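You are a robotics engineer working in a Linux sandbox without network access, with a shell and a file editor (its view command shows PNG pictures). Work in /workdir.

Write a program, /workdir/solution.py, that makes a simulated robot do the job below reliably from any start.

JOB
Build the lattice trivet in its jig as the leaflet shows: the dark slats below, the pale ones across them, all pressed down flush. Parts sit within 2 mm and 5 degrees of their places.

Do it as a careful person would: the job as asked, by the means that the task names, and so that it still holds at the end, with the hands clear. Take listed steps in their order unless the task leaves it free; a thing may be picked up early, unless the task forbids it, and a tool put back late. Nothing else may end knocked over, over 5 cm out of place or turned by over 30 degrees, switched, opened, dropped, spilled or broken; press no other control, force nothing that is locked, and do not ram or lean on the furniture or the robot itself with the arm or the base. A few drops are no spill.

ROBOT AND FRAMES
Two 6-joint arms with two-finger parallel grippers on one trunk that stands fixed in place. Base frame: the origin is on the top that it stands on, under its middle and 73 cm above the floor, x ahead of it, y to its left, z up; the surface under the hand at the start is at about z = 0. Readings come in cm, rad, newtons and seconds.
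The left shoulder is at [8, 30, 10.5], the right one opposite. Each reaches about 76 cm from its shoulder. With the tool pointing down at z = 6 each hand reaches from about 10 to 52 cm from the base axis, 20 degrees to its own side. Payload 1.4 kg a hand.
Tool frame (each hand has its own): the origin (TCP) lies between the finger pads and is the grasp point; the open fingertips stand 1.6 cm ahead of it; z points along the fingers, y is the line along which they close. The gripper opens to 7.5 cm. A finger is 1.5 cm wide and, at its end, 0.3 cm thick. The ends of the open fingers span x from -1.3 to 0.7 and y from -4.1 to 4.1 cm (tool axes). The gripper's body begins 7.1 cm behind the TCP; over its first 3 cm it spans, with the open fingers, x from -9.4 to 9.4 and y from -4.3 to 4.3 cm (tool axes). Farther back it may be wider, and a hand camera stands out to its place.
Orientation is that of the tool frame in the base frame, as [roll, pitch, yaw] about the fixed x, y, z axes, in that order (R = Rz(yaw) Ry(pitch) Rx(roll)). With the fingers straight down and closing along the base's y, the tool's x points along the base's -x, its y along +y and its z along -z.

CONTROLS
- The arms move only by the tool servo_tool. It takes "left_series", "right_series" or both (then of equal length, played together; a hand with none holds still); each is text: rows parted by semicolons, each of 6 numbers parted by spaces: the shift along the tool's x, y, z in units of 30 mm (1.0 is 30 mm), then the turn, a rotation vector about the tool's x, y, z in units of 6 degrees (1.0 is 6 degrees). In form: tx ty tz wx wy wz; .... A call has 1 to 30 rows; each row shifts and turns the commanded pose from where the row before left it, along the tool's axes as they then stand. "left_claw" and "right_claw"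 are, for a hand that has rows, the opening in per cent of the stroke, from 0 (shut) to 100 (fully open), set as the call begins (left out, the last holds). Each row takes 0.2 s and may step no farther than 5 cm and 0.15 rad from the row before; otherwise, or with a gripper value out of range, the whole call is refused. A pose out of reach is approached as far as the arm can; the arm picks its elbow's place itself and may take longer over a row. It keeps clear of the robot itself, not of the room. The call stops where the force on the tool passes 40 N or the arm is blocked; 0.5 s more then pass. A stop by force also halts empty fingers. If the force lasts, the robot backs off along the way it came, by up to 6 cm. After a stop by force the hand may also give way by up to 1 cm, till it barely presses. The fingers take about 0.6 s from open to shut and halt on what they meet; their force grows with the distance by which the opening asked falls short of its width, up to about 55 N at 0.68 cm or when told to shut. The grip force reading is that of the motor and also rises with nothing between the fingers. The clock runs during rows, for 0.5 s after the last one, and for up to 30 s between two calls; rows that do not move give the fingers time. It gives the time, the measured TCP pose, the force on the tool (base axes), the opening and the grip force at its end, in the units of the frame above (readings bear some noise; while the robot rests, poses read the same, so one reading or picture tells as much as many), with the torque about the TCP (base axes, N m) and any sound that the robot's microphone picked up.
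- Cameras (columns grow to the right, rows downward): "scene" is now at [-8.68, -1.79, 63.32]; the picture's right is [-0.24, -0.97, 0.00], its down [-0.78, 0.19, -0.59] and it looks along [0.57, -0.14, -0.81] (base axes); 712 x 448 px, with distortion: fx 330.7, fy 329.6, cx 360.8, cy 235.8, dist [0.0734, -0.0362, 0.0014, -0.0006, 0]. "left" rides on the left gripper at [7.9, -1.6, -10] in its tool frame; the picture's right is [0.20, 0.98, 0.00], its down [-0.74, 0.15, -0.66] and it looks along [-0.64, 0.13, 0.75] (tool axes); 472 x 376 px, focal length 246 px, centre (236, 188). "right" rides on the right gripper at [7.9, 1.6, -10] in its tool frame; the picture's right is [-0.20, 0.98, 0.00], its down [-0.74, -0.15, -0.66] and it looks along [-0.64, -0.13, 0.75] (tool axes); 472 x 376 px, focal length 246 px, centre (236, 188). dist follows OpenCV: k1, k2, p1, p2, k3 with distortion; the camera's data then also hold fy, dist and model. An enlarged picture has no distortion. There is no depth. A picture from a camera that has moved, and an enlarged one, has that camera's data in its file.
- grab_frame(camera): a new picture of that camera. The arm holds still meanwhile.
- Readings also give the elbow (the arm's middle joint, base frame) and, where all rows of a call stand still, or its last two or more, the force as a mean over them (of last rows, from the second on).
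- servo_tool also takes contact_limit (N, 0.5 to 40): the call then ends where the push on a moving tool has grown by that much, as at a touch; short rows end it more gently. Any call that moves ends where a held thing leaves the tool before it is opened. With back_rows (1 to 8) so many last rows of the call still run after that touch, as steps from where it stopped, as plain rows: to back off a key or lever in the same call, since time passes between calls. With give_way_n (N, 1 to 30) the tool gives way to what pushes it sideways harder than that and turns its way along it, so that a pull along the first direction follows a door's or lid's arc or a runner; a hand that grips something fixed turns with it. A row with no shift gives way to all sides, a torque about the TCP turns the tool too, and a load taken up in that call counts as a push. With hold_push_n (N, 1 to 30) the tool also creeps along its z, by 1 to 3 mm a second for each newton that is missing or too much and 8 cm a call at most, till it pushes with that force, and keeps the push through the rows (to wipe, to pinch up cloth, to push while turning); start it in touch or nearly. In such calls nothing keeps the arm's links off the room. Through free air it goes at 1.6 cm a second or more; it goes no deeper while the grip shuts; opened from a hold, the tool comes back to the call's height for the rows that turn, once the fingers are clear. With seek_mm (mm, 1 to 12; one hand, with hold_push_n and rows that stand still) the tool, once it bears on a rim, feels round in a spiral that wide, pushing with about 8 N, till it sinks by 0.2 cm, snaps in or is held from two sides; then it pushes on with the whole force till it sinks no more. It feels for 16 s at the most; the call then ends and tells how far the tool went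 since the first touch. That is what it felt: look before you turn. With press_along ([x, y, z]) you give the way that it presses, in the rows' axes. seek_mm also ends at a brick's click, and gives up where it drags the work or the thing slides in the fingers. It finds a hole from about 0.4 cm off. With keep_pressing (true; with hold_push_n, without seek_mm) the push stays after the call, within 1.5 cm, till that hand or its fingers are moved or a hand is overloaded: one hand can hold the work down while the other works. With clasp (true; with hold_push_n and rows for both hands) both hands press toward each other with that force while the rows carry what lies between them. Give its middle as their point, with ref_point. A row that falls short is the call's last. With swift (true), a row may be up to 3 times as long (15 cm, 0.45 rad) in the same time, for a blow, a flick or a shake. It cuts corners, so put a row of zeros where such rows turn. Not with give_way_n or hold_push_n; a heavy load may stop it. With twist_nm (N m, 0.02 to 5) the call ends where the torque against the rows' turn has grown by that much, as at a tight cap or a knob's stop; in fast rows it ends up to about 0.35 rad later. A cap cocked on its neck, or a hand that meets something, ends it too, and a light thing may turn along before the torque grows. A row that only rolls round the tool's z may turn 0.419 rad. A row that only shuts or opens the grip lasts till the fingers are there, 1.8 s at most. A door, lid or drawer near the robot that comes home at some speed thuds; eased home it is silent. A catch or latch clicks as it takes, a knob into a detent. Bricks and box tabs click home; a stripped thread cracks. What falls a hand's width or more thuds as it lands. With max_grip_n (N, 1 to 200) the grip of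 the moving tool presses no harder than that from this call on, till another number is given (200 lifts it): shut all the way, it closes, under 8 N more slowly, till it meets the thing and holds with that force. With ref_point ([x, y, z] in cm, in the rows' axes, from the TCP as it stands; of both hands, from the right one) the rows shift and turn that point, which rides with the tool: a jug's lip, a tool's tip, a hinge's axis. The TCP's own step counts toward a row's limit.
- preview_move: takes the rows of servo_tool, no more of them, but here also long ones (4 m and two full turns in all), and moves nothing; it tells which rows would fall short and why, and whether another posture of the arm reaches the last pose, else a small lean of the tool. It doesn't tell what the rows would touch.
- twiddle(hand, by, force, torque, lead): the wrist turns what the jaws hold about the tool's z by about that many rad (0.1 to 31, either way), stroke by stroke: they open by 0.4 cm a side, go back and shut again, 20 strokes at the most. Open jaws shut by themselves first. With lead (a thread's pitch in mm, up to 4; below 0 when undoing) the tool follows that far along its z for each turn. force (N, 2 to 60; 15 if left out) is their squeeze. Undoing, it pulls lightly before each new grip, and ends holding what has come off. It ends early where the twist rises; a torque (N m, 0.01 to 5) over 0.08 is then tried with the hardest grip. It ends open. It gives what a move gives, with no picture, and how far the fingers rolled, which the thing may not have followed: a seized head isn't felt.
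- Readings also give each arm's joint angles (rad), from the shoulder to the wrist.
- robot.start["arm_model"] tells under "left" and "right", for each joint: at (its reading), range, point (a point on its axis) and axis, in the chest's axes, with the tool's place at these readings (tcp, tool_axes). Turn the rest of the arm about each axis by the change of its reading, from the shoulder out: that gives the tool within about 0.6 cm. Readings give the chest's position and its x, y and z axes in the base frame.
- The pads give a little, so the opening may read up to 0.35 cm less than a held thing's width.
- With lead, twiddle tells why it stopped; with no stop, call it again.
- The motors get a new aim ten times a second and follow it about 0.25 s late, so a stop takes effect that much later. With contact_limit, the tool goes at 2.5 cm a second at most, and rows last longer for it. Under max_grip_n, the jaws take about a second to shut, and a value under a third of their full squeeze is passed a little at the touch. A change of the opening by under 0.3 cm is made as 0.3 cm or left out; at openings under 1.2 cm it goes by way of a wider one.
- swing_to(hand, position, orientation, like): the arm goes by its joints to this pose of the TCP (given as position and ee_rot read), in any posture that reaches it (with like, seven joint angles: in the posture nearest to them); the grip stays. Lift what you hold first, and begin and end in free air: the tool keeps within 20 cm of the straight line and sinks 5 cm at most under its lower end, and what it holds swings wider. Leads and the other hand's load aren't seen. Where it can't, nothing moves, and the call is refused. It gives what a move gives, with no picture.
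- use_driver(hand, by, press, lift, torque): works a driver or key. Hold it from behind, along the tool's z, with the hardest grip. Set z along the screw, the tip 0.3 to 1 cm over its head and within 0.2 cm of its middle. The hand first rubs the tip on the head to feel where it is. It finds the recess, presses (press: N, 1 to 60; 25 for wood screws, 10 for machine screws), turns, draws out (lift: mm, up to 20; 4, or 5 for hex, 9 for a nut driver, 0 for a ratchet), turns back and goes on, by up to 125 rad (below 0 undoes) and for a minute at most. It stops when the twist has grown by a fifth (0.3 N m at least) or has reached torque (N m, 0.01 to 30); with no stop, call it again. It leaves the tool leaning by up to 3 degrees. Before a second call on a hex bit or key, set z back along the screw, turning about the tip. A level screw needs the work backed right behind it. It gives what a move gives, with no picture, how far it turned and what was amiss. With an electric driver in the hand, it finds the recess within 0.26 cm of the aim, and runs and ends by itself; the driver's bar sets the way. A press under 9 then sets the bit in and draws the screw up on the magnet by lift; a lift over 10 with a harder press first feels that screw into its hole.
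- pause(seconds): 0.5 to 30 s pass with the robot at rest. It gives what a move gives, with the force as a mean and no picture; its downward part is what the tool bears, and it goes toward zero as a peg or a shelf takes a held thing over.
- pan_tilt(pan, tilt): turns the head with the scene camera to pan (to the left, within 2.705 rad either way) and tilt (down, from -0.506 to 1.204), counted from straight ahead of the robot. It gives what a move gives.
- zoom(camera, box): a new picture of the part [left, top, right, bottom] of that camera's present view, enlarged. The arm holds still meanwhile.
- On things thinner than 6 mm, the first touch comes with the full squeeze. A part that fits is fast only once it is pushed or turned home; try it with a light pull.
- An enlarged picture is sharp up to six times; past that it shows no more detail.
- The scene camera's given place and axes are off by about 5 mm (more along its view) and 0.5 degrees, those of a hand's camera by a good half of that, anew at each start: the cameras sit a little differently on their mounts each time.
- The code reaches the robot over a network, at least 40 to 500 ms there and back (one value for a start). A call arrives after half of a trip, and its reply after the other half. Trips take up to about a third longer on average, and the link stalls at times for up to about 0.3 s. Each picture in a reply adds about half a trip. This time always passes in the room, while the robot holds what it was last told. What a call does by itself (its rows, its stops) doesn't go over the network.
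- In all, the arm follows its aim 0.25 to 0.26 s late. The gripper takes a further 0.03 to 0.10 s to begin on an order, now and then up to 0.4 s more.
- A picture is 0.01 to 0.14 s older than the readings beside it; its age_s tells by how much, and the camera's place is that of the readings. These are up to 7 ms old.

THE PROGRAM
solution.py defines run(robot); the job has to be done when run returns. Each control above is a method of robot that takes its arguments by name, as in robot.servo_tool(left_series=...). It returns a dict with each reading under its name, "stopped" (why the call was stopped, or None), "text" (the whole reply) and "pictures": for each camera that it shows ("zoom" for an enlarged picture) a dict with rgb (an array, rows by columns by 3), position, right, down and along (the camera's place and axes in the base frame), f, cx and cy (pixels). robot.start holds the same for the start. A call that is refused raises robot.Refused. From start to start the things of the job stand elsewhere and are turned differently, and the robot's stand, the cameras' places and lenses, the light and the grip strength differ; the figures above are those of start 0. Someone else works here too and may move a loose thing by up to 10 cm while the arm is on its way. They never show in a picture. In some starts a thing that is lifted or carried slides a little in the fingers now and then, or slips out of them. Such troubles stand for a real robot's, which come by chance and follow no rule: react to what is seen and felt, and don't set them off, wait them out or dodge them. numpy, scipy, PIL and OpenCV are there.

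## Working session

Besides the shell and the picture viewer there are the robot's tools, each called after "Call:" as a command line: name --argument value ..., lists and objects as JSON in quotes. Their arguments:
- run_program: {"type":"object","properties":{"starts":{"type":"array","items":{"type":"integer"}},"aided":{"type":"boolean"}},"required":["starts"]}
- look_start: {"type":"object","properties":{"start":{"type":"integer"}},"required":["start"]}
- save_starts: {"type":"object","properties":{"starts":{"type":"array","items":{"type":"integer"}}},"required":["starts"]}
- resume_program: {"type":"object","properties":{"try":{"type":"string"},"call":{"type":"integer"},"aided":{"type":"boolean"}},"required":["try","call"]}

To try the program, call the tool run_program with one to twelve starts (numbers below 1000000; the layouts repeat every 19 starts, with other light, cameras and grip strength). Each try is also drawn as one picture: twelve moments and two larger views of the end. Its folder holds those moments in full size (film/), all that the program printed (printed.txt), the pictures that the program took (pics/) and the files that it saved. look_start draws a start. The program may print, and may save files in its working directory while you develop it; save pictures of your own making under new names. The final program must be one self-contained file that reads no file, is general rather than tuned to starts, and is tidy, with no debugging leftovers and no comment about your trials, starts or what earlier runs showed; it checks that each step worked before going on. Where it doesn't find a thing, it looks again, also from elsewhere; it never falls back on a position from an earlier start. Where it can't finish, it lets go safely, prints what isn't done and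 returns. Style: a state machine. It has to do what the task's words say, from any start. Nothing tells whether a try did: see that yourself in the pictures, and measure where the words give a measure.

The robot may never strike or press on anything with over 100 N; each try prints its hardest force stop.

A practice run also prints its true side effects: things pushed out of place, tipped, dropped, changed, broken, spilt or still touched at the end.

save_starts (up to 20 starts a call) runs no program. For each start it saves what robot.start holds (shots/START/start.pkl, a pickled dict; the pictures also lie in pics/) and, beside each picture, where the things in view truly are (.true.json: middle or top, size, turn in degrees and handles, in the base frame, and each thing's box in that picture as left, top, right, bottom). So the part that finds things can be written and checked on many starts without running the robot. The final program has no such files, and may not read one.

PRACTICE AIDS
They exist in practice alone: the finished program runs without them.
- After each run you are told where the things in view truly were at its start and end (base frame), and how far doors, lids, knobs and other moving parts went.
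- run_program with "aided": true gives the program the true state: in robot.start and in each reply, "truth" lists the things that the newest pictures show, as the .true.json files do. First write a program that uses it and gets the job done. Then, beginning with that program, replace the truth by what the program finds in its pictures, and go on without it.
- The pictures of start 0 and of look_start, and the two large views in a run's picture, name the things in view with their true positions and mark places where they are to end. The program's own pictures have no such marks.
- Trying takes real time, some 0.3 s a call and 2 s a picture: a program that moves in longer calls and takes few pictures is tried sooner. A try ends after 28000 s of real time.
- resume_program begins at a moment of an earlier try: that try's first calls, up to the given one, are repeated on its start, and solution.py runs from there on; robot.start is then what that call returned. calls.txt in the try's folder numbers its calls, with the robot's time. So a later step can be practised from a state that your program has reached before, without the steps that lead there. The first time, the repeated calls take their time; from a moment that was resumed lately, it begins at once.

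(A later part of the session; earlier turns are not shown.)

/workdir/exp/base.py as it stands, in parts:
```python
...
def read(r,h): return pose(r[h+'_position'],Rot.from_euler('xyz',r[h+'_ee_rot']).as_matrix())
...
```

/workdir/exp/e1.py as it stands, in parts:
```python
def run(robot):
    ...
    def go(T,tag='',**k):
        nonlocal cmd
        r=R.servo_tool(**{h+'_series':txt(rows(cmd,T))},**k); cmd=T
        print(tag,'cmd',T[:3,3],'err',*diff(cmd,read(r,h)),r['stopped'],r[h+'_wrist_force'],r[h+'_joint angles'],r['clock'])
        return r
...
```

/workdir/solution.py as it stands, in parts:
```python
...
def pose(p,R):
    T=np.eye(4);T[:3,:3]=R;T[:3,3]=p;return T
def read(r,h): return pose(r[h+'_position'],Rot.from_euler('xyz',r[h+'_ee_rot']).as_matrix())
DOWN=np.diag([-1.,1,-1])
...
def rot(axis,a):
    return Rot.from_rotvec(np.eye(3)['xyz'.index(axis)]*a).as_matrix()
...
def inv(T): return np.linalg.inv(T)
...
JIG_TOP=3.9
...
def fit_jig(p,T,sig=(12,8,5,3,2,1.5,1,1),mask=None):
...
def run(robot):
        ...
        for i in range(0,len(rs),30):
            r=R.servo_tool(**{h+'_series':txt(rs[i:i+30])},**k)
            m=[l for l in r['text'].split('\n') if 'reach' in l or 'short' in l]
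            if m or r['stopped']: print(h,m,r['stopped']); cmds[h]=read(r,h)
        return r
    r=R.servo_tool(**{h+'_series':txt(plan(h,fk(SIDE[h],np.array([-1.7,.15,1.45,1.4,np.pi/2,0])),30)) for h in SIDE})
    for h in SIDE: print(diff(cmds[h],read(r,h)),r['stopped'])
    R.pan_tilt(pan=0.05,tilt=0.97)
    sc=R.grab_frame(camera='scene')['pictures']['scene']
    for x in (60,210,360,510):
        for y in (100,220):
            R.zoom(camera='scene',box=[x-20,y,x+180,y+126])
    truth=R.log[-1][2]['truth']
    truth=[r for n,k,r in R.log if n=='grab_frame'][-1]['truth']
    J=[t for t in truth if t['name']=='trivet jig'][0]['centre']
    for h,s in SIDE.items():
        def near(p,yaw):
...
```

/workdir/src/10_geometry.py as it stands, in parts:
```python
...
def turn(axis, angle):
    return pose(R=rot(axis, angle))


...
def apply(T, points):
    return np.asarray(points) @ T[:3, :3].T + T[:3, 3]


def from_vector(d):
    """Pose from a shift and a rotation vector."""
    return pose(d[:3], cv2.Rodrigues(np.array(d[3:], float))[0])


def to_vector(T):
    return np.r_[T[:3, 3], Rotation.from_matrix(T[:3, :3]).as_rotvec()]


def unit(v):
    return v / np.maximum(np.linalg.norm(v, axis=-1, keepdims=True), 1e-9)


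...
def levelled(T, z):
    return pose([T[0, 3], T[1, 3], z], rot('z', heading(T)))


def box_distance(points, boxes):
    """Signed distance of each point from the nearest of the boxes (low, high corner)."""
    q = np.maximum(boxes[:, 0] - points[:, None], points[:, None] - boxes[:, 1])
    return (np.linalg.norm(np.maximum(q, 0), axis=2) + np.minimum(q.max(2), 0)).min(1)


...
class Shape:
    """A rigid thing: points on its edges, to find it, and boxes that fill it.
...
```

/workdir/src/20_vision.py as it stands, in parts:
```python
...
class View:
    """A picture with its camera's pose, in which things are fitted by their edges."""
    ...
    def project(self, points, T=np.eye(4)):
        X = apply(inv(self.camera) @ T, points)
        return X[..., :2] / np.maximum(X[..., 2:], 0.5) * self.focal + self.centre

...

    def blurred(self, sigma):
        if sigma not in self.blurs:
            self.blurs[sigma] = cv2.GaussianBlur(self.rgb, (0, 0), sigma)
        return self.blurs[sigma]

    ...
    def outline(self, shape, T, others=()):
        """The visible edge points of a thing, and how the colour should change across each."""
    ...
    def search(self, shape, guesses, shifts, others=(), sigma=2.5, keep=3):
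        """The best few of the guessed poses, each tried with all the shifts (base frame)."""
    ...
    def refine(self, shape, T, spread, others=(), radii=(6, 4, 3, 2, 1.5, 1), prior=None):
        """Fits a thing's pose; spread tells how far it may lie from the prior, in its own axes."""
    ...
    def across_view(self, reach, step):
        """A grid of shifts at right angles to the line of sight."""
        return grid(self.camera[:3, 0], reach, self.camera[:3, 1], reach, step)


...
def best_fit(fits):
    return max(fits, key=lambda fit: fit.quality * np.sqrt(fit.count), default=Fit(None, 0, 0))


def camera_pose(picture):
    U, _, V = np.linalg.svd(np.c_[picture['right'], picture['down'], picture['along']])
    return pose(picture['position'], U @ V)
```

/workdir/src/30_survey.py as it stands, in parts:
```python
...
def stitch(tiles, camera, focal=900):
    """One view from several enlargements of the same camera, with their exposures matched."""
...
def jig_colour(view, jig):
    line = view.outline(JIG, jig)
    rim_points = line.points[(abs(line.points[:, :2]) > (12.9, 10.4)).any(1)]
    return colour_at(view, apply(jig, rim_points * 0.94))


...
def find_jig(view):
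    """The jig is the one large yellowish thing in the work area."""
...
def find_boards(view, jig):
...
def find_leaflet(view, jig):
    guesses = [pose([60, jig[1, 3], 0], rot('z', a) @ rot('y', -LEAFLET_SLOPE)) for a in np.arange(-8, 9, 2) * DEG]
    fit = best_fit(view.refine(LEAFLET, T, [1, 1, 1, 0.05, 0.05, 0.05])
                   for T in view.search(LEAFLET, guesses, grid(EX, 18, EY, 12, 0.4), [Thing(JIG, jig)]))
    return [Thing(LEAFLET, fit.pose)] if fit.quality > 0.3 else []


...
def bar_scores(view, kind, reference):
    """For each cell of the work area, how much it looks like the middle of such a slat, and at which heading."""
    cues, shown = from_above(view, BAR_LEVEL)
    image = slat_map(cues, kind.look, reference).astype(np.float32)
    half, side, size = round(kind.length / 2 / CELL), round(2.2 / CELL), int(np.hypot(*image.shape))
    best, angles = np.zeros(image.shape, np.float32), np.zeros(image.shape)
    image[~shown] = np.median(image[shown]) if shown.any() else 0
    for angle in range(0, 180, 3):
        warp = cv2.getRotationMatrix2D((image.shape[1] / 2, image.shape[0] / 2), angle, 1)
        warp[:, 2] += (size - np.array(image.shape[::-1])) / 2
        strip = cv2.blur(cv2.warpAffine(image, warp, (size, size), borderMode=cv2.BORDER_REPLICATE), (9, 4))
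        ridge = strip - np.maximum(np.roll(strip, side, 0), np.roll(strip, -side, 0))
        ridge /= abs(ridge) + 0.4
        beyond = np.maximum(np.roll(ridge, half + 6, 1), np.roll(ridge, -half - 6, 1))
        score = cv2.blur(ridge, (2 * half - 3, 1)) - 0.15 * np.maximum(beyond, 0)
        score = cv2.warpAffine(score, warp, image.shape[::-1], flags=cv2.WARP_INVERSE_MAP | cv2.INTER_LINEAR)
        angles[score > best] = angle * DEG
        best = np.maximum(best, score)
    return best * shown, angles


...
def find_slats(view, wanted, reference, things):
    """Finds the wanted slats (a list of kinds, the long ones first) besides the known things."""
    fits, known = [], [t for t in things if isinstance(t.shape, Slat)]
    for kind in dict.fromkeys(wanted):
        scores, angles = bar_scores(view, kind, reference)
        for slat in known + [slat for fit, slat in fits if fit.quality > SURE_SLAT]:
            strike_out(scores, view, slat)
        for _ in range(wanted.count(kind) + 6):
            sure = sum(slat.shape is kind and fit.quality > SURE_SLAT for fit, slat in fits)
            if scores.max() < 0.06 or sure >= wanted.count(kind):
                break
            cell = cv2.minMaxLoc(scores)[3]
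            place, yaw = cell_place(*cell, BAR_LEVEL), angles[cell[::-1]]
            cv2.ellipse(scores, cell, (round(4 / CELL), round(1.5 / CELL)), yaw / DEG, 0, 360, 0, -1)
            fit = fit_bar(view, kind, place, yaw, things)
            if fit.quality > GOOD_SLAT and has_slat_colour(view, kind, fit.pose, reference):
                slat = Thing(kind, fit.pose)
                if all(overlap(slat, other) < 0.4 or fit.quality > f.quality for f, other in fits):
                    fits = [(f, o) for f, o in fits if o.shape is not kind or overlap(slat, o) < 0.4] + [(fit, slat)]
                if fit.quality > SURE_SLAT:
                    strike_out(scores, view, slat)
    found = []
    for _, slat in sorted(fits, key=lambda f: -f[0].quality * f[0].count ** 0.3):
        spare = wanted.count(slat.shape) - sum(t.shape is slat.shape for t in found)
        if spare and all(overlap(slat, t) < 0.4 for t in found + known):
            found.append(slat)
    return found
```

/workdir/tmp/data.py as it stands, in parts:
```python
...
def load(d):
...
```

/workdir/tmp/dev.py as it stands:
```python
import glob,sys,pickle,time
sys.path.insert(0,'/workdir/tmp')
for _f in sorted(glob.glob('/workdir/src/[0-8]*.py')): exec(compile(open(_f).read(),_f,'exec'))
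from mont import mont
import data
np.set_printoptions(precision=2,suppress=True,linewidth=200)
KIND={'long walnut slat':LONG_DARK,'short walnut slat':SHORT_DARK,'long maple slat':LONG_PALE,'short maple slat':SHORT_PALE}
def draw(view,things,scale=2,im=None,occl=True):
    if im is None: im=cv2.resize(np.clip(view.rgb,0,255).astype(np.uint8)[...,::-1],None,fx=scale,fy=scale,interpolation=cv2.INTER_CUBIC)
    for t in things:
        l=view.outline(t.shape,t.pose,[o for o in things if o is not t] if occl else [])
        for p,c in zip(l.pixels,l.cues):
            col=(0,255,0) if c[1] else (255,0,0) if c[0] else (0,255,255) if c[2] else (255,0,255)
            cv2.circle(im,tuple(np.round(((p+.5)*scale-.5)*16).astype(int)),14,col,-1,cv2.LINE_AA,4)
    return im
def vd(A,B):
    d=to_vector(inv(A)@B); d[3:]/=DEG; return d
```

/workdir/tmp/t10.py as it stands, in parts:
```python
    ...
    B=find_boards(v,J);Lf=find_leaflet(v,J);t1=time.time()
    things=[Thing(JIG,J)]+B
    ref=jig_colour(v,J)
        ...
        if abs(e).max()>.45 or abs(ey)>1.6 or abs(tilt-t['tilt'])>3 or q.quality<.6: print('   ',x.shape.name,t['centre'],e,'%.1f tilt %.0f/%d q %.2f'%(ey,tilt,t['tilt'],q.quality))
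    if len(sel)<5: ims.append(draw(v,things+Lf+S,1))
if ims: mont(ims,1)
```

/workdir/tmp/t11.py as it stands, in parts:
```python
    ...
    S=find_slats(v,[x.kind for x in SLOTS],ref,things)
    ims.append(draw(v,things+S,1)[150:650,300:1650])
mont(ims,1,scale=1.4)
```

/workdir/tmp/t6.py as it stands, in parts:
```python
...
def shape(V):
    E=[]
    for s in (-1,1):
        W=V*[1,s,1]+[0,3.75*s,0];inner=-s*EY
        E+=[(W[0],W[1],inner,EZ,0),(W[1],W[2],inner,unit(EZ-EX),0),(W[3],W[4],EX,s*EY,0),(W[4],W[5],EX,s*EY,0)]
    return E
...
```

View /workdir/tmp/a.png

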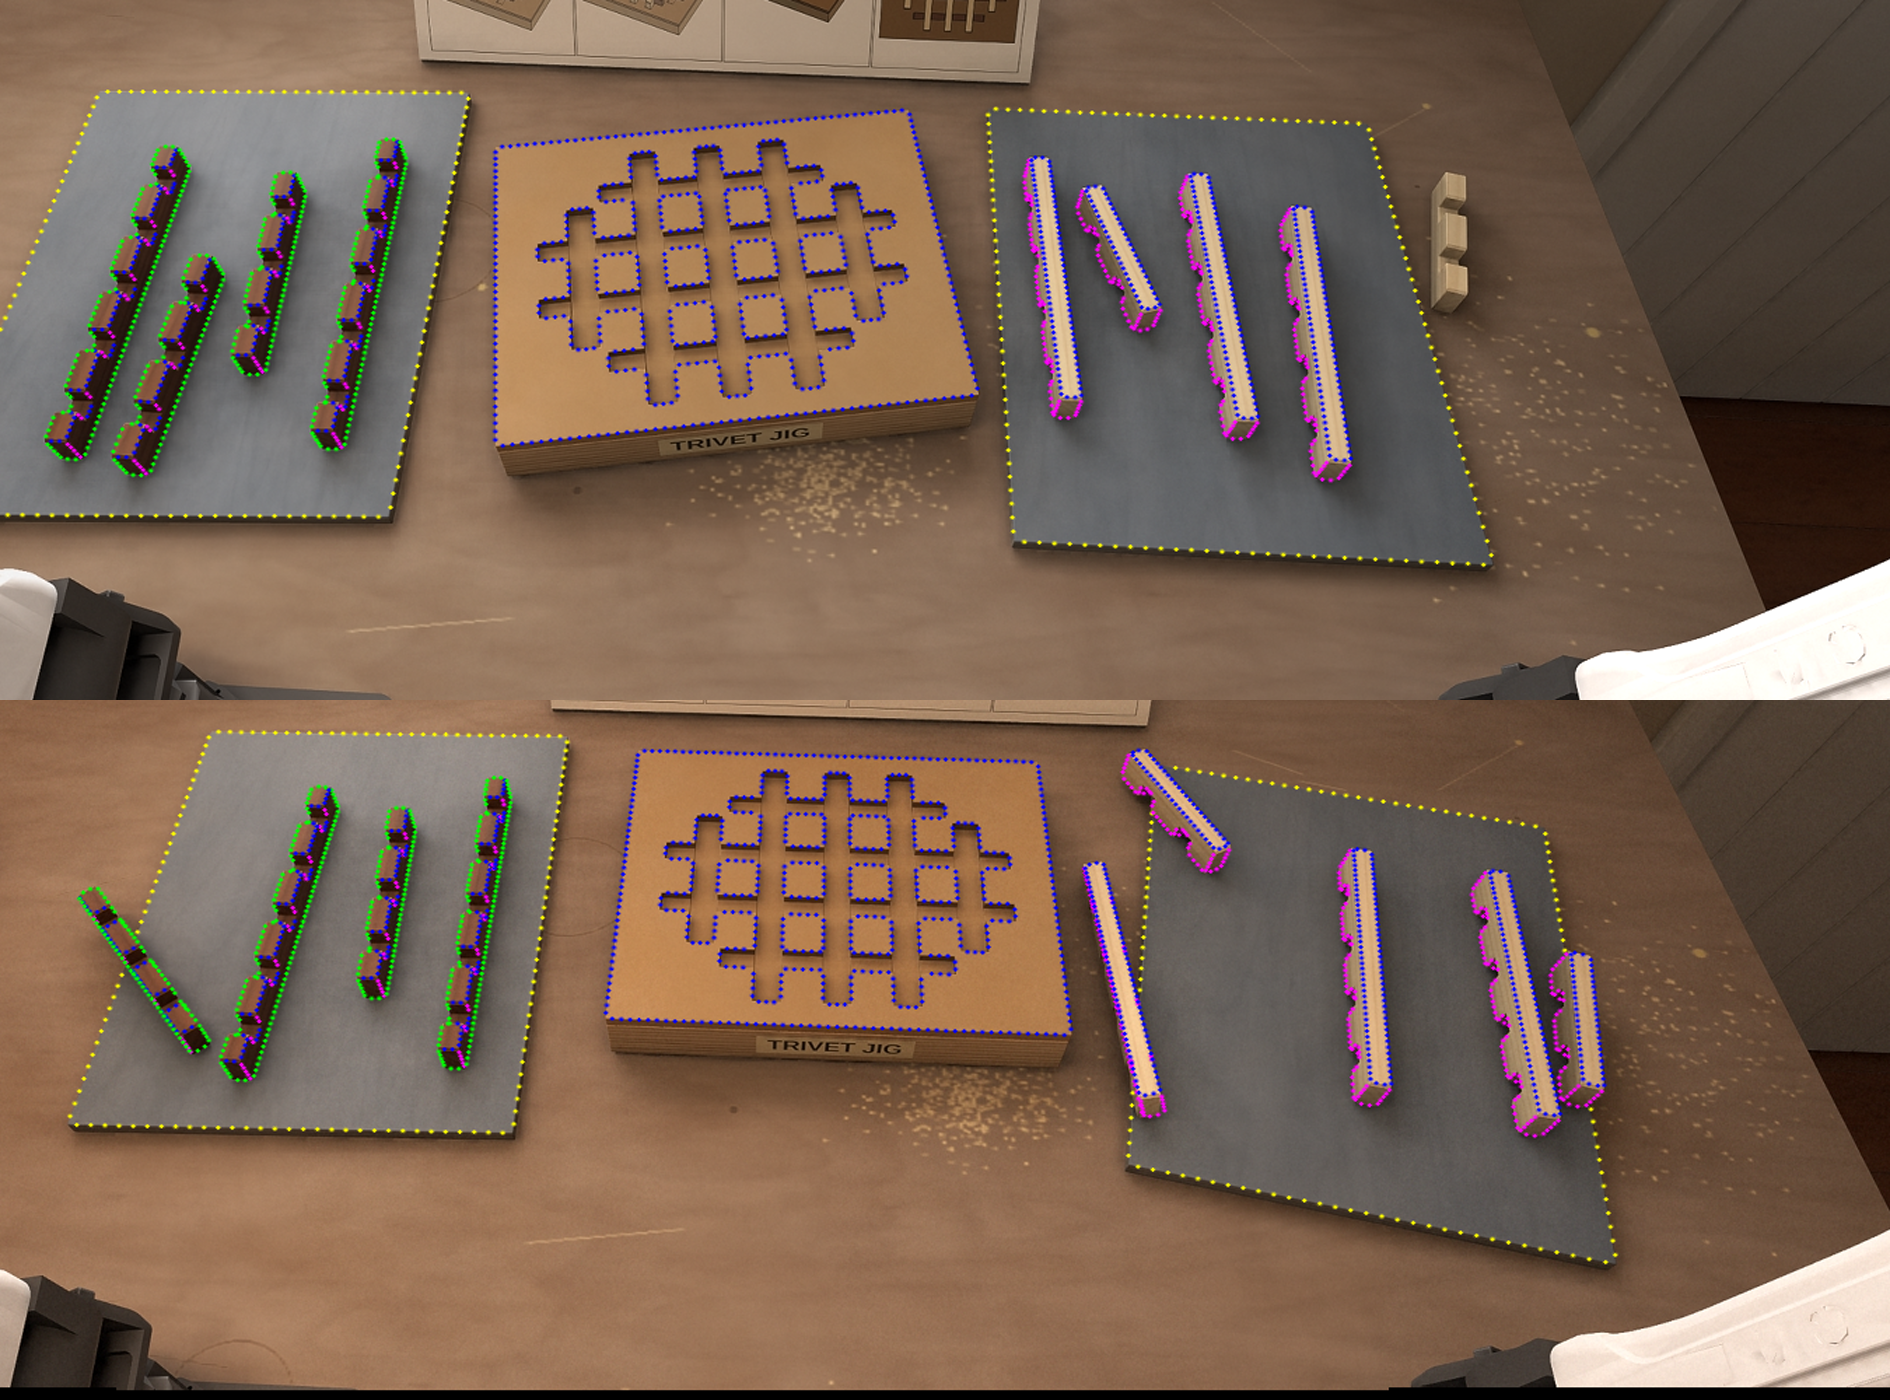

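```bash
cd /workdir; python3 - <<'E'
s=open('src/30_survey.py').read()
s=s.replace('''    image[~shown] = np.median(image[shown]) if shown.any() else 0
''','''    image[~shown] = np.median(image[shown]) if shown.any() else 0
    ground = cv2.medianBlur(np.clip(image * 80 + 160, 0, 255).astype(np.uint8), 49) / np.float32(80) - 2
    image = np.maximum(image, ground)
''')
s=s.replace('''    fits, known = [], [t for t in things if isinstance(t.shape, Slat)]
''','''    fits, known = [], [t for t in things if isinstance(t.shape, Slat)]
    for thing in things:
        if thing.shape is LEAFLET:
            view.hide(apply(thing.pose, [(0, -21, 0), (0, 21, 0), (31, 21, 0), (31, -21, 0)]))
''')
open('src/30_survey.py','w').write(s)
s=open('src/20_vision.py').read()
s=s.replace('''    def blurred(self''','''    def hide(self, points, margin=3):
        """Leaves out of all fits what lies behind the hull of these points."""
        hull = cv2.convexHull(np.clip(self.project(points), -5000, 5000).round().astype(np.int32))
        cv2.fillConvexPoly(self.hidden, hull, 1)
        cv2.polylines(self.hidden, [hull], True, 1, 2 * margin)
        self.fields = {}

    def blurred(self''')
open('src/20_vision.py','w').write(s)
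s=open('tmp/t10.py').read()
s=s.replace("things=[Thing(JIG,J)]+B","things=[Thing(JIG,J)]+B+Lf").replace("things+Lf+S","things+S")
open('tmp/t10.py','w').write(s)
E
(OMP_NUM_THREADS=1 python3 tmp/t10.py 19 20 21 22 23 24 25 26 27 28 > tmp/o1 2>&1 & OMP_NUM_THREADS=1 python3 tmp/t10.py 29 30 31 32 33 34 35 36 37 > tmp/o2 2>&1; wait); cat tmp/o1 tmp/o2 | sed 's/jig.*boards/b/; s/leaf.*slats/n/'
```

```text
19 b 2 n 9 t 4.7 3.3
    short pale slat [42.0, -52.2, 1.8] [-0.01  0.07  0.01] 1.6 tilt 15/15 q 0.58
20 b 2 n 9 t 4.2 2.7
21 b 2 n 9 t 4.4 2.9
22 b 2 n 9 t 4.2 2.8
23 b 2 n 9 t 4.3 2.7
24 b 2 n 9 t 4.1 2.5
25 b 2 n 9 t 4.3 5.4
26 b 2 n 9 t 4.4 3.5
27 b 2 n 9 t 4.3 4.2
28 b 2 n 9 t 4.3 3.0
29 b 2 n 9 t 4.8 2.8
30 b 2 n 9 t 4.2 4.2
31 b 2 n 9 t 4.3 3.8
32 b 2 n 9 t 4.2 4.8
33 b 2 n 9 t 4.0 3.7
    long pale slat [34.8, -19.8, 1.7] [ 0.01 -0.16  0.02] -0.2 tilt 21/13 q 0.77
34 b 2 n 9 t 4.3 3.7
35 b 2 n 9 t 4.2 2.6
36 b 2 n 9 t 4.1 4.2
    short dark slat [34.2, 55.5, 1.9] [ 0.03  0.06 -0.03] 0.1 tilt 8/9 q 0.56
37 b 2 n 9 t 4.3 3.7
```

```bash
cd /workdir; cat > src/40_arm.py <<'E'
# ------------------------------------------------------------------- the arms

LIMITS = np.array([[-2.58, -1.536, 0.035, -1.536, 0.035, -2.059], [3.02, 2.06, 3.05, 1.536, 3.107, 2.059]])
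PARKED = np.array([-1.7, 0.15, 1.45, 1.4, np.pi / 2, 0])
DOWN = pose(R=np.diag([-1.0, 1, -1]))
OPEN, TIP = 7.5, 1.6
UPPER_ARM, FOREARM, WRIST, HAND = 26.4, np.array([-6, 0, 24.5]), 7.4, np.array([4.4, 0, 16.62])

# Sections of a finger: z in the tool frame, its ends along x and its thickness.
FINGER = np.array([(1.6, -0.55, 0.62, 0.27), (1.1, -0.95, 0.64, 0.33), (0.6, -1.35, 0.65, 0.42), (0, -1.85, 0.65, 0.52),
                   (-1.15, -2.8, 0.66, 0.72), (-2.3, -3.9, 0.7, 1.2), (-4.6, -6.8, 1.0, 2.2), (-6.5, -9.4, 1.5, 2.9)])


def make_fingertips():
    """The outline of the open fingers as the hand camera sees it."""
    edges = []
    for side in (-1, 1):
        a, b, c, d, e, f = np.array([(0.55, 0, 1.6), (-0.53, 0, 1.62), (-2.57, 0, -0.93), (0.64, 0.27, 1.42),
                                     (0.66, 0.72, -1.15), (0.69, 2.15, -4.63)]) * [1, side, 1] + EY * side * OPEN / 2
        edges += [(a, b, -side * EY, EZ, 0), (b, c, -side * EY, unit(EZ - EX), 0),
                  (d, e, EX, side * EY, 0), (e, f, EX, side * EY, 0)]
    return Shape('finger', edges, [[(-9, -4, -30), (0, 4, -20)]], spacing=0.15)


FINGERTIPS = make_fingertips()
FIXTURES = [Thing(Shape('robot', [], [[(-6, -6, 0), (6, 6, 60)], [(-3, 21, 0), (13, 39, 16)], [(-3, -39, 0), (13, -21, 16)],
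                                      [(-3, 19, 0), (14, 41, 0.6)], [(-3, -41, 0), (14, -19, 0.6)]]), pose())]


def finger_points(gap, side):
    return np.array([(x, side * (gap / 2 + y), z) for z, low, high, thick in FINGER
                     for x in np.linspace(low, high, 2 + int(min(high - low, 4) / 0.9)) for y in (0, thick)])


def hand_points(gap):
    body = list(itertools.product(np.linspace(-9.4, 9.4, 7), (-4.3, 0, 4.3), (-7.1, -11.5)))
    return np.vstack([finger_points(gap, -1), finger_points(gap, 1), body])


def slat_points(kind):
    along = np.linspace(-kind.length / 2, kind.length / 2, int(kind.length) + 1)
    return np.array(list(itertools.product(along, (-THICK / 2, THICK / 2), (-HIGH / 2, HIGH / 2))))


def distance_from(things, points, radii=0.0):
    """How far the points (or balls) keep from the things and the table."""
    nearest = (points[:, 2] - radii).min()
    for thing in things:
        local, boxes = apply(inv(thing.pose), points), thing.shape.boxes
        rough = box_distance(local, np.array([[boxes[:, 0].min(0), boxes[:, 1].max(0)]])) - radii
        close = rough < min(nearest, 3)
        if close.any():
            nearest = min(nearest, (box_distance(local[close], boxes) - (radii + 0 * rough)[close]).min())
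    return min(nearest, 3)


class Trouble(Exception):
    """A step did not work as planned."""


class Arm:
    """One arm: its readings, the model that turns them into true poses, and its moves."""

    ERROR_SPREAD = np.array([0.035] * 6 + [0.01] * 3 + [0.8, 0.8, 0.15, 0.002, 0.002] + [0.05] * 3 + [0.004] * 3)

    def __init__(self, robot, name):
        self.robot, self.name, self.side = robot, name, 1 if name == 'left' else -1
        along = unit(np.array([-0.643, 0.134 * self.side, 0.754]))
        right = unit(np.cross(EZ, along)) * -1
        self.fingertip_mount = pose([7.89, -1.655 * self.side, -9.885], np.c_[right, np.cross(along, right), along])
        self.errors = np.zeros(len(self.ERROR_SPREAD))
        self.sightings, self.reference = [], None
        self.load = None
        self.take(robot.start)
        self.aim = self.joints

    # Kinematics as the motors see them.

    def links(self, q):
        """The elbow, the two wrist joints and the tool's pose."""
        R = rot('z', -self.side * q[0])
        elbow = [6, 30 * self.side, 10.5] + R @ (2 * EX + rot('y', q[1]) @ EZ * UPPER_ARM)
        pitch = elbow + R @ rot('y', q[1] + q[2]) @ FOREARM
        R = R @ rot('y', q[1] + q[2] + q[3])
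        wrist = pitch + R @ EZ * WRIST
        R = R @ rot('x', self.side * (np.pi / 2 - q[4])) @ rot('z', -self.side * q[5])
        return elbow, pitch, wrist, pose(wrist + R @ HAND, R)

    def nominal(self, q):
        return self.links(q)[-1]

    def solve(self, T):
        w = T[:3, 3] - T[:3, :3] @ HAND - [6, 30 * self.side, 10.5]
        azimuth = np.arctan2(w[1], w[0])
        R = rot('z', -azimuth) @ T[:3, :3]
        pitch = np.arctan2(R[0, 2], R[2, 2]) % (2 * np.pi)
        out, up = np.hypot(*w[:2]) - 2 - WRIST * np.sin(pitch), w[2] - WRIST * np.cos(pitch)
        forearm = np.linalg.norm(FOREARM)
        cosine = (out ** 2 + up ** 2 - UPPER_ARM ** 2 - forearm ** 2) / (2 * UPPER_ARM * forearm)
        bend = np.arccos(np.clip(cosine, -1, 1))
        shoulder = np.arctan2(out, up) - np.arctan2(forearm * np.sin(bend), UPPER_ARM + forearm * np.cos(bend))
        elbow = bend - np.arctan2(FOREARM[0], FOREARM[2])
        return np.array([-self.side * azimuth, shoulder, elbow, pitch - shoulder - elbow,
                         np.pi / 2 + self.side * np.arcsin(R[1, 2]), -self.side * np.arctan2(R[1, 0], R[1, 1])])

    # The true pose: joint offsets, sag, the base's place and the camera's mount are estimated.

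    def bends(self, q, errors):
        fore = np.sin(q[1] + q[2] - 0.24)
        return errors[:6] + np.r_[0, errors[6:9] * [np.sin(q[1]) + 0.7 * fore, fore, np.sin(q[1:4].sum())], 0, 0]

    def tool_at(self, q, errors=None):
        errors = self.errors if errors is None else errors
        return from_vector(np.r_[errors[9:14], 0]) @ self.nominal(q + self.bends(q, errors))

    def mount(self, errors=None):
        return from_vector((self.errors if errors is None else errors)[14:]) @ self.fingertip_mount

    def joints_for(self, T):
        q = self.solve(inv(from_vector(np.r_[self.errors[9:14], 0])) @ T)
        return q - self.bends(q - self.bends(q, self.errors), self.errors)

    def margin(self, q):
        """How far the posture keeps from the ends of the joints' travel and from a stretched elbow."""
        return min((q - LIMITS[0]).min(), (LIMITS[1] - q).min(), (q[2] - 0.5) / 3, (2.7 - q[2]) / 3)

    @property
    def tool(self):
        return self.tool_at(self.joints)

    def calibrate(self, camera):
        """Refits the model to all true camera poses seen so far, the present one included."""
        self.sightings.append((self.joints, camera))

        def misfit(errors):
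            gaps = [to_vector(inv(self.tool_at(q, errors)) @ seen @ inv(self.mount(errors))) for q, seen in self.sightings]
            return np.r_[np.ravel(gaps / np.array([0.06, 0.06, 0.06, 0.003, 0.003, 0.005])), errors / self.ERROR_SPREAD]

        self.errors = least_squares(misfit, self.errors, x_scale=self.ERROR_SPREAD).x

    # The hand camera.

    def look(self):
        """A picture from the hand camera, with the hand itself left out of all fits."""
        picture = self.robot.grab_frame(camera=self.name)['pictures'][self.name]
        if not self.sightings:
            view = View(picture, self.fingertip_mount)
            guesses = view.search(FINGERTIPS, [pose()], view.across_view(1.4, 0.08))
            fit = best_fit(view.refine(FINGERTIPS, T, [0.4] * 3 + [0.004] * 3, prior=pose()) for T in guesses)
            if fit.quality > 0.5:
                self.fingertip_mount = inv(fit.pose) @ self.fingertip_mount
        view = View(picture, self.tool @ self.mount())
        for side in (-1, 1):
            points = finger_points(self.gap, side)
            for part in (points[:, 2] > -1.2, points[:, 2] < -1.1):
                view.hide(apply(self.tool, points[part]))
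        view.hidden[285:] = 1
        return view

    # Keeping clear.

    def clearance(self, q, things, gap, load=None):
        """How far the arm, with the fingers so far open and a slat in them, keeps from the things."""
        T = self.tool_at(q)
        elbow, pitch, wrist, _ = self.links(q)
        balls = np.vstack([np.linspace(elbow, pitch, 5), wrist, apply(T, [-4.4, 0, -13])])
        points = hand_points(gap)
        if load:
            points = np.vstack([points, apply(load.pose, slat_points(load.shape))])
        things = things + FIXTURES
        return min(distance_from(things, apply(T, points)), distance_from(things, balls, 4.5))

    def raised(self, q, height):
        """The posture that much higher; the tool leans outward where the wrist cannot keep it."""
        T = pose(EZ * height) @ self.tool_at(q)
        axis = rot('z', -self.side * q[0]) @ -EY
        for lean in np.arange(0, 60, 2) * DEG:
            higher = self.joints_for(pose(T[:3, 3], from_vector(np.r_[0, 0, 0, axis * lean])[:3, :3] @ T[:3, :3]))
            if higher[3] < LIMITS[1, 3] - 0.02:
                break
        return higher

    def between(self, a, b, pace=1.0):
        """Postures along the straight way through joint space, about a row apart."""
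        d = to_vector(inv(self.nominal(a)) @ self.nominal(b))
        count = max(np.linalg.norm(d[:3]) / 2.8, np.linalg.norm(d[3:]) / 0.1, abs(b - a).max() / 0.08) / pace
        return list(np.linspace(a, b, int(count) + 2)[1:])

    def route(self, goal, things, gap):
        """A free way to the goal: straight if it can be, else up, across and down."""
        def way_up(q, level):
            return [self.raised(q, h) for h in np.arange(1.5, level - self.tool_at(q)[2, 3] + 1.5, 1.5)]

        ends = [self.clearance(q, things, gap, self.load) for q in (self.aim, goal)]
        for level in (0, 7, 9, 11, 14, 18, 24):
            up, down = [self.aim] + way_up(self.aim, level), way_up(goal, level)[::-1] + [goal]
            across = self.between(up[-1], down[0])
            path = up[1:] + across + down[1:]
            needs = [min(ends[0] - 0.1, 1.2)] * (len(up) - 1) + [1.2] * len(across) + [min(ends[1] - 0.1, 1.2)] * (len(down) - 1)
            if len(across) < 3:
                needs = np.minimum(needs, min(ends) - 0.1)
            if all(self.margin(q) > 0 and self.clearance(q, things, gap, self.load) > need for q, need in zip(path, needs)):
                return path
        raise Trouble('no free way for the %s arm' % self.name)

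    # Moving.

    def take(self, reply):
        read = lambda key: reply['%s_%s' % (self.name, key)]
        self.joints = self.solve(pose(read('position'), Rotation.from_euler('xyz', read('ee_rot')).as_matrix()))
        self.gap, self.force = read('finger_gap'), np.array(read('wrist_force'))

    def follow(self, path, gap=None, rest=1, **options):
        """Runs through the postures, one a row. Raises Trouble if the arm was stopped on the way."""
        path = list(path) or [self.aim]
        path += path[-1:] * rest
        if gap is not None:
            options[self.name + '_claw'] = float(np.clip(gap / OPEN * 100, 0, 100))
        while path:
            part, path = path[:30], path[30:]
            poses = [self.nominal(q) for q in [self.aim] + part]
            rows = [to_vector(inv(a) @ b) / np.repeat([3, 6 * DEG], 3) for a, b in zip(poses, poses[1:])]
            options[self.name + '_series'] = '; '.join(' '.join('%.5f' % v for v in row) for row in rows)
            reply = self.robot.servo_tool(**options)
            self.take(reply)
            self.aim = part[-1]
            if reply['stopped'] or any('out of reach' in key for key in reply):
                self.aim = self.joints
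                raise Trouble('the %s arm was stopped: %s' % (self.name, reply['stopped'] or 'out of reach'))

    def line_to(self, T, step=1.0, start=None):
        """Postures along a straight line to the pose T."""
        start = self.tool_at(self.aim) if start is None else start
        d = to_vector(inv(start) @ T)
        count = int(max(np.linalg.norm(d[:3]), np.linalg.norm(d[3:]) * 20) / step) + 1
        path = [self.joints_for(start @ from_vector(d * k / count)) for k in range(1, count + 1)]
        return [np.clip(q, LIMITS[0] + 0.004, LIMITS[1] - 0.004) for q in path]

    def travel(self, goal, things, gap=None):
        self.follow(self.route(goal, things, max(self.gap, gap or 0)), gap, rest=2)


E
cat > src/50_plan.py <<'E'
# ------------------------------------------------------------------ planning

Grasp = namedtuple('Grasp', 'cost hold opening')


def attitude(T):
    """By how many quarter turns a slat lies rolled from the way it sits in the trivet."""
    return int(np.round(np.arctan2(T[2, 1], T[2, 2]) / (np.pi / 2))) % 4


def grip_pose(quarter, along, backwards, lean, depth):
    """The tool's pose in the slat's frame, for a grip from above on a slat in this attitude."""
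    top = (THICK if quarter % 2 else HIGH) / 2
    return (turn('x', -quarter * np.pi / 2) @ pose([along, 0, top - depth + 0.55 * abs(np.sin(lean))])
            @ turn('z', np.pi * backwards) @ turn('y', -lean) @ DOWN @ pose(-EZ * TIP))


def calibration_postures(arm, jig, things, count=5):
    """Postures that look at the jig and differ from one another as much as they can."""
    out = jig[:2, 3] - [6, 30 * arm.side]
    postures = []
    for lean, tilt, spin, back in itertools.product((0, 15, 30, 40), (-20, 0, 20), (-90, -45, 0, 45, 90), (11, 14)):
        T = (pose(jig[:3, 3], rot('z', np.arctan2(out[1], out[0])) @ rot('y', -lean * DEG) @ rot('x', tilt * DEG))
             @ turn('z', spin * DEG) @ DOWN @ pose([-2, 0, -back]))
        q = arm.joints_for(T)
        if arm.margin(q) > 0.05 and apply(T, hand_points(OPEN))[:, 2].min() > 9 and arm.clearance(q, things, OPEN) >= 3:
            postures.append((q, T[2, 2] + abs(spin) / 200))
    chosen = [min(postures, key=lambda p: p[1])[0]]
    while len(chosen) < count:
        chosen.append(max((q for q, _ in postures), key=lambda q: min(
            np.linalg.norm((q - c) * [2, 2, 1, 1, 1, 0.4]) for c in chosen)))
    return chosen[:1] + sorted(chosen[1:], key=lambda q: q[5])


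E
cat > src/90_rec.py <<'E'
import pickle, time
np.set_printoptions(precision=2,suppress=True,linewidth=200)
class Rec:
    def __init__(s,robot): s.r=robot;s.log=[('start',{},robot.start)];s.Refused=robot.Refused;s.start=robot.start;s.n=0
    def __getattr__(s,n):
        def f(**k):
            r=getattr(s.r,n)(**k); s.n+=1; s.log.append((n,k,r)); return r
        return f
    def save(s): pickle.dump(s.log,open('log.pkl','wb'))
def vd(A,B):
    d=to_vector(inv(A)@B); d[3:]/=DEG; return d
def draw(view,things,scale=2,name=None,occl=True):
    im=cv2.resize(np.clip(view.rgb,0,255).astype(np.uint8)[...,::-1],None,fx=scale,fy=scale,interpolation=cv2.INTER_CUBIC)
    for t in things:
        if t.pose is None or not len(t.shape.edges): continue
        l=view.outline(t.shape,t.pose,[o for o in things if o is not t and o.pose is not None] if occl else [])
        for p,c in zip(l.pixels,l.cues):
            col=(0,255,0) if c[1] else (255,0,0) if c[0] else (0,255,255) if c[2] else (255,0,255)
            cv2.circle(im,tuple(np.round(((p+.5)*scale-.5)*16).astype(int)),14,col,-1,cv2.LINE_AA,4)
    if name: cv2.imwrite(name,im)
    return im
E
cat > exp/e5.py <<'E'
def scene(R,head):
    tiles=[]
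    for x0,x1 in ((8,36),(32,62)):
        for y0,y1 in ((-62,-18),(-22,24),(20,66)):
            px=head.project(np.array(list(itertools.product((x0,x1),(y0,y1),(0,5)))))
            box=np.clip(np.r_[px.min(0),px.max(0)],0,[712,448,712,448])
            tiles.append(R.zoom(camera='scene',box=[int(b) for b in box])['pictures']['zoom'])
    print([(t['rgb'].shape,t['f']) for t in tiles])
    return stitch(tiles,camera_pose(tiles[0]))
def run(robot):
    R=Rec(robot)
    try: go(R)
    finally: R.save()
def go(R):
    arms={n:Arm(R,n) for n in ('left','right')}
    for a in arms.values(): a.follow(a.between(a.aim,a.raised(a.aim,5))+a.between(a.raised(a.aim,5),PARKED))
    R.pan_tilt(pan=0.05,tilt=0.97)
    p=R.grab_frame(camera='scene')['pictures']['scene']
    v=scene(R,View(p,camera_pose(p)))
    f=find_jig(v);J=levelled(f.pose,JIG_TOP);v.camera=J@inv(f.pose)@v.camera
    fixed=[Thing(JIG,J)]+find_boards(v,J)+find_leaflet(v,J)
    S=find_slats(v,[x.kind for x in SLOTS],jig_colour(v,J),fixed);print(len(S))
    draw(v,fixed+S,1,'survey.png')
    for a in arms.values():
        for i,q in enumerate(calibration_postures(a,J,fixed+S)):
            a.travel(q,fixed+S,OPEN)
            w=a.look()
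            f=fit_jig(w,J,5 if i==0 else 2.5,np.array((-6,-3,0,3,6) if i==0 else (-2,0,2))*DEG)
            cam=J@inv(f.pose)@w.camera
            a.calibrate(cam)
            print(a.name,a.joints,'q %.2f'%f.quality,vd(J,f.pose),'trail',(a.joints-a.aim)/DEG)
        print('err',a.errors[:9]/DEG,a.errors[9:12],a.errors[12:14]/DEG,a.errors[14:17],a.errors[17:]/DEG)
        for q,c in a.sightings: print('   ',vd(a.tool_at(q),c@inv(a.mount())))
        a.travel(PARKED,fixed+S)
    pickle.dump((J,[(t.shape.look,t.pose) for t in fixed],[(t.shape.name,t.pose) for t in S],{n:(a.errors,a.fingertip_mount,a.sightings,a.aim) for n,a in arms.items()},v.camera),open('state.pkl','wb'))
E
cat src/*.py exp/e5.py > solution.py; python3 -c "
exec(open('solution.py').read())
class R: start=pickle.load(open('shots/0/start.pkl','rb'))
a=Arm(R,'left');print(a.fingertip_mount,a.joints);a=Arm(R,'right');print(a.fingertip_mount)
J=pose([42,-8,3.9]);print(calibration_postures(a,J,[Thing(JIG,J)]))"
```

```text
[[ 0.2  -0.74 -0.64  7.89]
 [ 0.98  0.15  0.13 -1.66]
 [-0.   -0.66  0.75 -9.88]
 [ 0.    0.    0.    1.  ]] [0.01 0.45 1.34 1.38 1.57 0.01]
[[-0.2  -0.74 -0.64  7.89]
 [ 0.98 -0.15 -0.13  1.66]
 [-0.   -0.66  0.75 -9.88]
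 [ 0.    0.    0.    1.  ]]
[array([ 0.55,  0.5 ,  1.08,  1.3 ,  1.57, -0.  ]), array([ 0.35, -0.34,  2.22,  0.63,  1.1 , -1.74]), array([ 1.13,  0.02,  2.03,  0.68,  2.24, -1.01]), array([0.03, 0.16, 1.76, 0.94, 1.01, 1.04]), array([ 0.75, -0.34,  2.22,  0.63,  2.04,  1.74])]
```

Call:
run_program --starts '[3,4]'

```text
start 3: the program ran to its end; ended at 98 s after 38 calls; force stops 0; side effects: none; picture: runs/010_start3/film.png
truly, at the start (base frame, cm): trivet jig middle [34.5, -7.1, 2.0], turned 92.0 degrees; long walnut slat middle [32.9, 24.9, 2.0], turned 1.0 degrees; long walnut slat middle [32.3, 19.6, 2.0], turned -169.0 degrees; short walnut slat middle [45.0, 33.1, 2.0], turned -88.0 degrees; short walnut slat middle [33.9, 30.5, 2.0], turned -16.0 degrees; long maple slat middle [40.7, -26.6, 2.0], turned 1.0 degrees; long maple slat middle [39.7, -36.2, 2.0], turned 0.0 degrees; long maple slat middle [33.8, -41.1, 2.0], turned 0.0 degrees; short maple slat middle [38.2, -31.4, 2.0], turned -2.0 degrees; short maple slat middle [40.5, -49.0, 2.0], turned -85.0 degrees; pale slat board middle [39.7, -36.2, 0.5], turned -91.0 degrees; dark slat board middle [35.1, 22.0, 0.5], turned -87.0 degrees; orange featherboard middle [38.4, 51.0, 0.7], turned 1.0 degrees; new featherboard middle [38.4, 60.5, 0.7], turned -4.0 degrees; trivet leaflet middle [66.7, -6.0, 13.3], turned -90.0 degrees; black star knob middle [28.5, 70.5, 1.4], turned 90.0 degrees
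truly, at the end (base frame, cm): trivet jig middle [34.5, -7.1, 2.0], turned 92.0 degrees; long walnut slat middle [32.9, 24.9, 2.0], turned 1.0 degrees; long walnut slat middle [32.3, 19.6, 2.0], turned -169.0 degrees; short walnut slat middle [45.0, 33.1, 2.0], turned -88.0 degrees; short walnut slat middle [33.9, 30.5, 2.0], turned -16.0 degrees; long maple slat middle [40.7, -26.6, 2.0], turned 1.0 degrees; long maple slat middle [39.7, -36.2, 2.0], turned 0.0 degrees; long maple slat middle [33.8, -41.1, 2.0], turned 0.0 degrees; short maple slat middle [38.2, -31.4, 2.0], turned -2.0 degrees; short maple slat middle [40.5, -49.0, 2.0], turned -85.0 degrees; black star knob middle [28.5, 70.5, 1.4], turned 90.0 degrees; new featherboard middle [38.4, 60.5, 0.7], turned -4.0 degrees; orange featherboard middle [38.4, 51.0, 0.7], turned 1.0 degrees; pale slat board middle [39.7, -36.2, 0.5], turned -91.0 degrees
[((449, 712, 3), 848.9), ((449, 712, 3), 898.2), ((449, 712, 3), 855.9), ((449, 712, 3), 1075.0), ((449, 712, 3), 1105.1), ((449, 712, 3), 1059.2)]
9
left [0.94 0.27 1.48 0.87 1.57 0.01] q 0.73 [-0.7  -0.51  0.53  0.43  2.71  0.26] trail [ 0.15 -1.02  0.98  0.13  0.1   0.33]
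left [ 0.77 -0.16  2.09  0.58  1.12 -1.71] q 0.67 [ 0.08 -0.08 -0.21  0.28 -0.49  0.03] trail [ 0.02  0.54 -0.52  0.54  0.13  0.07]
left [0.42 0.15 1.89 0.64 0.94 1.08] q 0.71 [ 0.    0.07 -0.22  0.18 -0.09 -0.02] trail [ 0.   -0.08  0.09  0.07  0.29 -0.23]
left [0.53 0.62 0.98 1.42 1.14 1.15] q 0.74 [-0.03  0.28 -0.08  0.23  0.04 -0.4 ] trail [-0.32 -0.48  0.48 -0.48 -0.25 -0.32]
left [ 1.09 -0.16  2.09  0.57  2.01  1.7 ] q 0.76 [ 0.03 -0.06  0.09  0.13 -0.33  0.11] trail [-0.62  0.4  -0.33  0.22 -0.74 -0.39]
err [-0.12  0.2   0.22  1.02  1.02 -0.97 -0.07  0.15  0.53] [-0.47 -0.53  0.06] [ 0.15 -0.15] [-0.02 -0.02 -0.03] [-0.17  0.03  0.05]
    [ 0.03 -0.04  0.04 -0.07  0.14  0.13]
    [-0.04  0.02 -0.01 -0.03  0.02  0.13]
    [ 0.03 -0.08 -0.03 -0.09 -0.    0.12]
    [-0.1  -0.   -0.07 -0.05 -0.15 -0.28]
    [ 0.05  0.07  0.04  0.15  0.01 -0.02]
right [0.68 0.22 1.47 1.19 1.57 0.  ] q 0.73 [ 1.76 -1.67  0.55 -4.84 -0.98  0.75] trail [-0.08 -0.31  0.56 -0.15  0.01  0.17]
right [ 0.41 -0.59  2.34  0.8   1.06 -1.81] q 0.69 [ 0.01 -0.1   0.05 -0.13  0.46 -0.38] trail [ 0.12  0.49 -0.5   0.32  0.38  0.18]
right [ 0.96 -0.3   2.17  0.77  1.71 -1.33] q 0.69 [ 0.01 -0.01  0.09 -0.09  0.04 -0.02] trail [-0.2   0.13 -0.03  0.14 -0.19 -0.18]
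right [-0.04 -0.16  2.17  0.81  0.86  0.83] q 0.71 [-0.12  0.17 -0.15  0.12  0.4  -0.33] trail [ 0.03 -0.28  0.1   0.01  0.38 -0.35]
right [ 0.95 -0.6   2.35  0.79  2.08  1.81] q 0.76 [-0.2  -0.17 -0.01  0.28  0.61 -0.41] trail [-0.09 -0.16  0.04  0.22 -0.15 -0.17]
err [-0.33 -0.39  0.67  3.34 -2.4   0.76  0.15  0.17  0.54] [ 1.01 -0.86 -0.13] [-0.08 -0.07] [-0.01  0.   -0.01] [0.03 0.3  0.  ]
    [-0.   -0.06 -0.03  0.35  0.1   0.13]
    [-0.04  0.03 -0.02  0.06 -0.02 -0.03]
    [ 0.01  0.01  0.04 -0.14 -0.01  0.02]
    [-0.06  0.1   0.01 -0.03 -0.07 -0.04]
    [ 0.08 -0.08 -0.01 -0.22  0.16 -0.08]

start 4: the program ran to its end; ended at 104 s after 38 calls; force stops 0; side effects: none; picture: runs/010_start4/film.png
truly, at the start (base frame, cm): trivet jig middle [38.0, 4.1, 2.0], turned -90.0 degrees; long walnut slat middle [36.7, 36.3, 2.0], turned -2.0 degrees; long walnut slat middle [47.1, 26.7, 2.0], turned -4.0 degrees; short walnut slat middle [32.3, 26.8, 2.0], turned -104.0 degrees; short walnut slat middle [47.7, 30.6, 2.0], turned 2.0 degrees; long maple slat middle [38.3, -16.8, 2.0], turned 6.0 degrees; long maple slat middle [38.1, -27.7, 2.0], turned -1.0 degrees; long maple slat middle [37.2, -32.4, 2.0], turned -2.0 degrees; short maple slat middle [38.0, -23.1, 2.0], turned -3.0 degrees; short maple slat middle [32.9, -39.2, 2.0], turned -151.0 degrees; dark slat board middle [38.6, 33.3, 0.5], turned -90.0 degrees; pale slat board middle [38.1, -27.7, 0.5], turned -92.0 degrees; orange featherboard middle [38.4, 61.0, 0.7], turned 1.0 degrees; trivet leaflet middle [66.0, 1.2, 13.3], turned -92.0 degrees; new featherboard middle [38.4, 70.5, 0.7], turned -4.0 degrees
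truly, at the end (base frame, cm): trivet jig middle [38.0, 4.1, 2.0], turned -90.0 degrees; long walnut slat middle [36.7, 36.3, 2.0], turned -2.0 degrees; long walnut slat middle [47.1, 26.7, 2.0], turned -4.0 degrees; short walnut slat middle [32.3, 26.8, 2.0], turned -104.0 degrees; short walnut slat middle [47.7, 30.6, 2.0], turned 2.0 degrees; long maple slat middle [38.3, -16.8, 2.0], turned 6.0 degrees; long maple slat middle [38.1, -27.7, 2.0], turned -1.0 degrees; long maple slat middle [37.2, -32.4, 2.0], turned -2.0 degrees; short maple slat middle [38.0, -23.1, 2.0], turned -3.0 degrees; short maple slat middle [32.9, -39.2, 2.0], turned -151.0 degrees; orange featherboard middle [38.4, 61.0, 0.7], turned 1.0 degrees; new featherboard middle [38.4, 70.5, 0.7], turned -4.0 degrees
[((449, 712, 3), 848.2), ((449, 712, 3), 897.7), ((449, 712, 3), 858.4), ((449, 712, 3), 1074.0), ((449, 712, 3), 1108.9), ((449, 712, 3), 1062.4)]
9
left [0.68 0.49 1.09 1.3  1.57 0.  ] q 0.77 [ 0.48  0.18  0.08 -0.76 -0.65  0.04] trail [-0.23  0.18 -0.58  0.5  -0.09  0.  ]
left [ 0.49 -0.34  2.22  0.64  1.1  -1.74] q 0.76 [ 0.03 -0.25  0.08 -0.04  0.01  0.48] trail [ 0.16  0.45 -0.52  0.51  0.15  0.06]
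left [ 1.2   0.15  1.77  0.95  2.13 -1.04] q 0.77 [-0.21 -0.01  0.3  -0.12  0.47 -0.15] trail [-0.18  0.08 -0.09  0.02 -0.09 -0.03]
left [0.1  0.01 2.04 0.68 0.91 1.  ] q 0.76 [ 0.14 -0.01 -0.26 -0.02 -0.17  0.15] trail [ 0.39  0.04  0.11 -0.34  0.53  0.1 ]
left [ 0.88 -0.35  2.22  0.64  2.03  1.74] q 0.82 [ 0.04 -0.06 -0.    0.28 -0.3   0.16] trail [-0.43  0.1  -0.33  0.21 -0.57 -0.39]
err [-0.39 -0.01  0.23 -0.31 -1.64 -0.14  0.12  0.23  0.29] [ 0.51 -0.16  0.02] [ 0.23 -0.23] [-0.01 -0.04  0.  ] [0.   0.06 0.06]
    [-0.03  0.04 -0.01 -0.27 -0.16 -0.12]
    [-0.02  0.02 -0.02  0.14 -0.07  0.12]
    [-0.02 -0.06  0.1   0.04  0.24  0.1 ]
    [ 0.02 -0.11 -0.05 -0.06 -0.01 -0.01]
    [ 0.03  0.06 -0.02  0.15  0.04  0.01]
right [0.8  0.29 1.45 0.87 1.57 0.  ] q 0.72 [ 1.91  0.52  0.76 -0.82 -2.99 -0.56] trail [-0.1   0.03  0.01 -0.35 -0.18  0.05]
right [ 0.64 -0.16  2.09  0.57  1.12 -1.71] q 0.71 [ 0.03 -0.14  0.19 -0.36 -0.25 -0.33] trail [ 0.06  0.31 -0.27  0.29  0.08  0.06]
right [ 1.19  0.63  0.97  1.43  1.99 -1.15] q 0.72 [ 0.05  0.05  0.23  0.37 -0.19  0.28] trail [-0.07 -0.35  0.35 -0.3  -0.1  -0.05]
right [0.41 0.64 0.97 1.43 1.15 1.15] q 0.72 [-0.12  0.08 -0.25  0.18  0.15 -0.05] trail [ 0.08  0.07  0.38 -0.34  0.18 -0.17]
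right [ 0.96 -0.16  2.08  0.57  2.01  1.71] q 0.75 [ 0.05  0.04  0.07 -0.04  0.06  0.02] trail [-0.39  0.3  -0.51  0.36 -0.51 -0.3 ]
err [-0.27 -0.05  0.66  1.98  0.67 -1.32  0.1   0.01  0.27] [ 1.13 -0.29  0.01] [-0.15 -0.18] [-0.03  0.    0.01] [-0.06  0.02 -0.02]
    [ 0.01 -0.03 -0.07  0.07 -0.09  0.02]
    [-0.02 -0.02 -0.   -0.09 -0.1  -0.12]
    [-0.06  0.03  0.09 -0.01  0.27  0.1 ]
    [ 0.04  0.04 -0.05 -0.02 -0.08 -0.09]
    [-0.02 -0.01  0.04  0.01  0.01  0.05]
```

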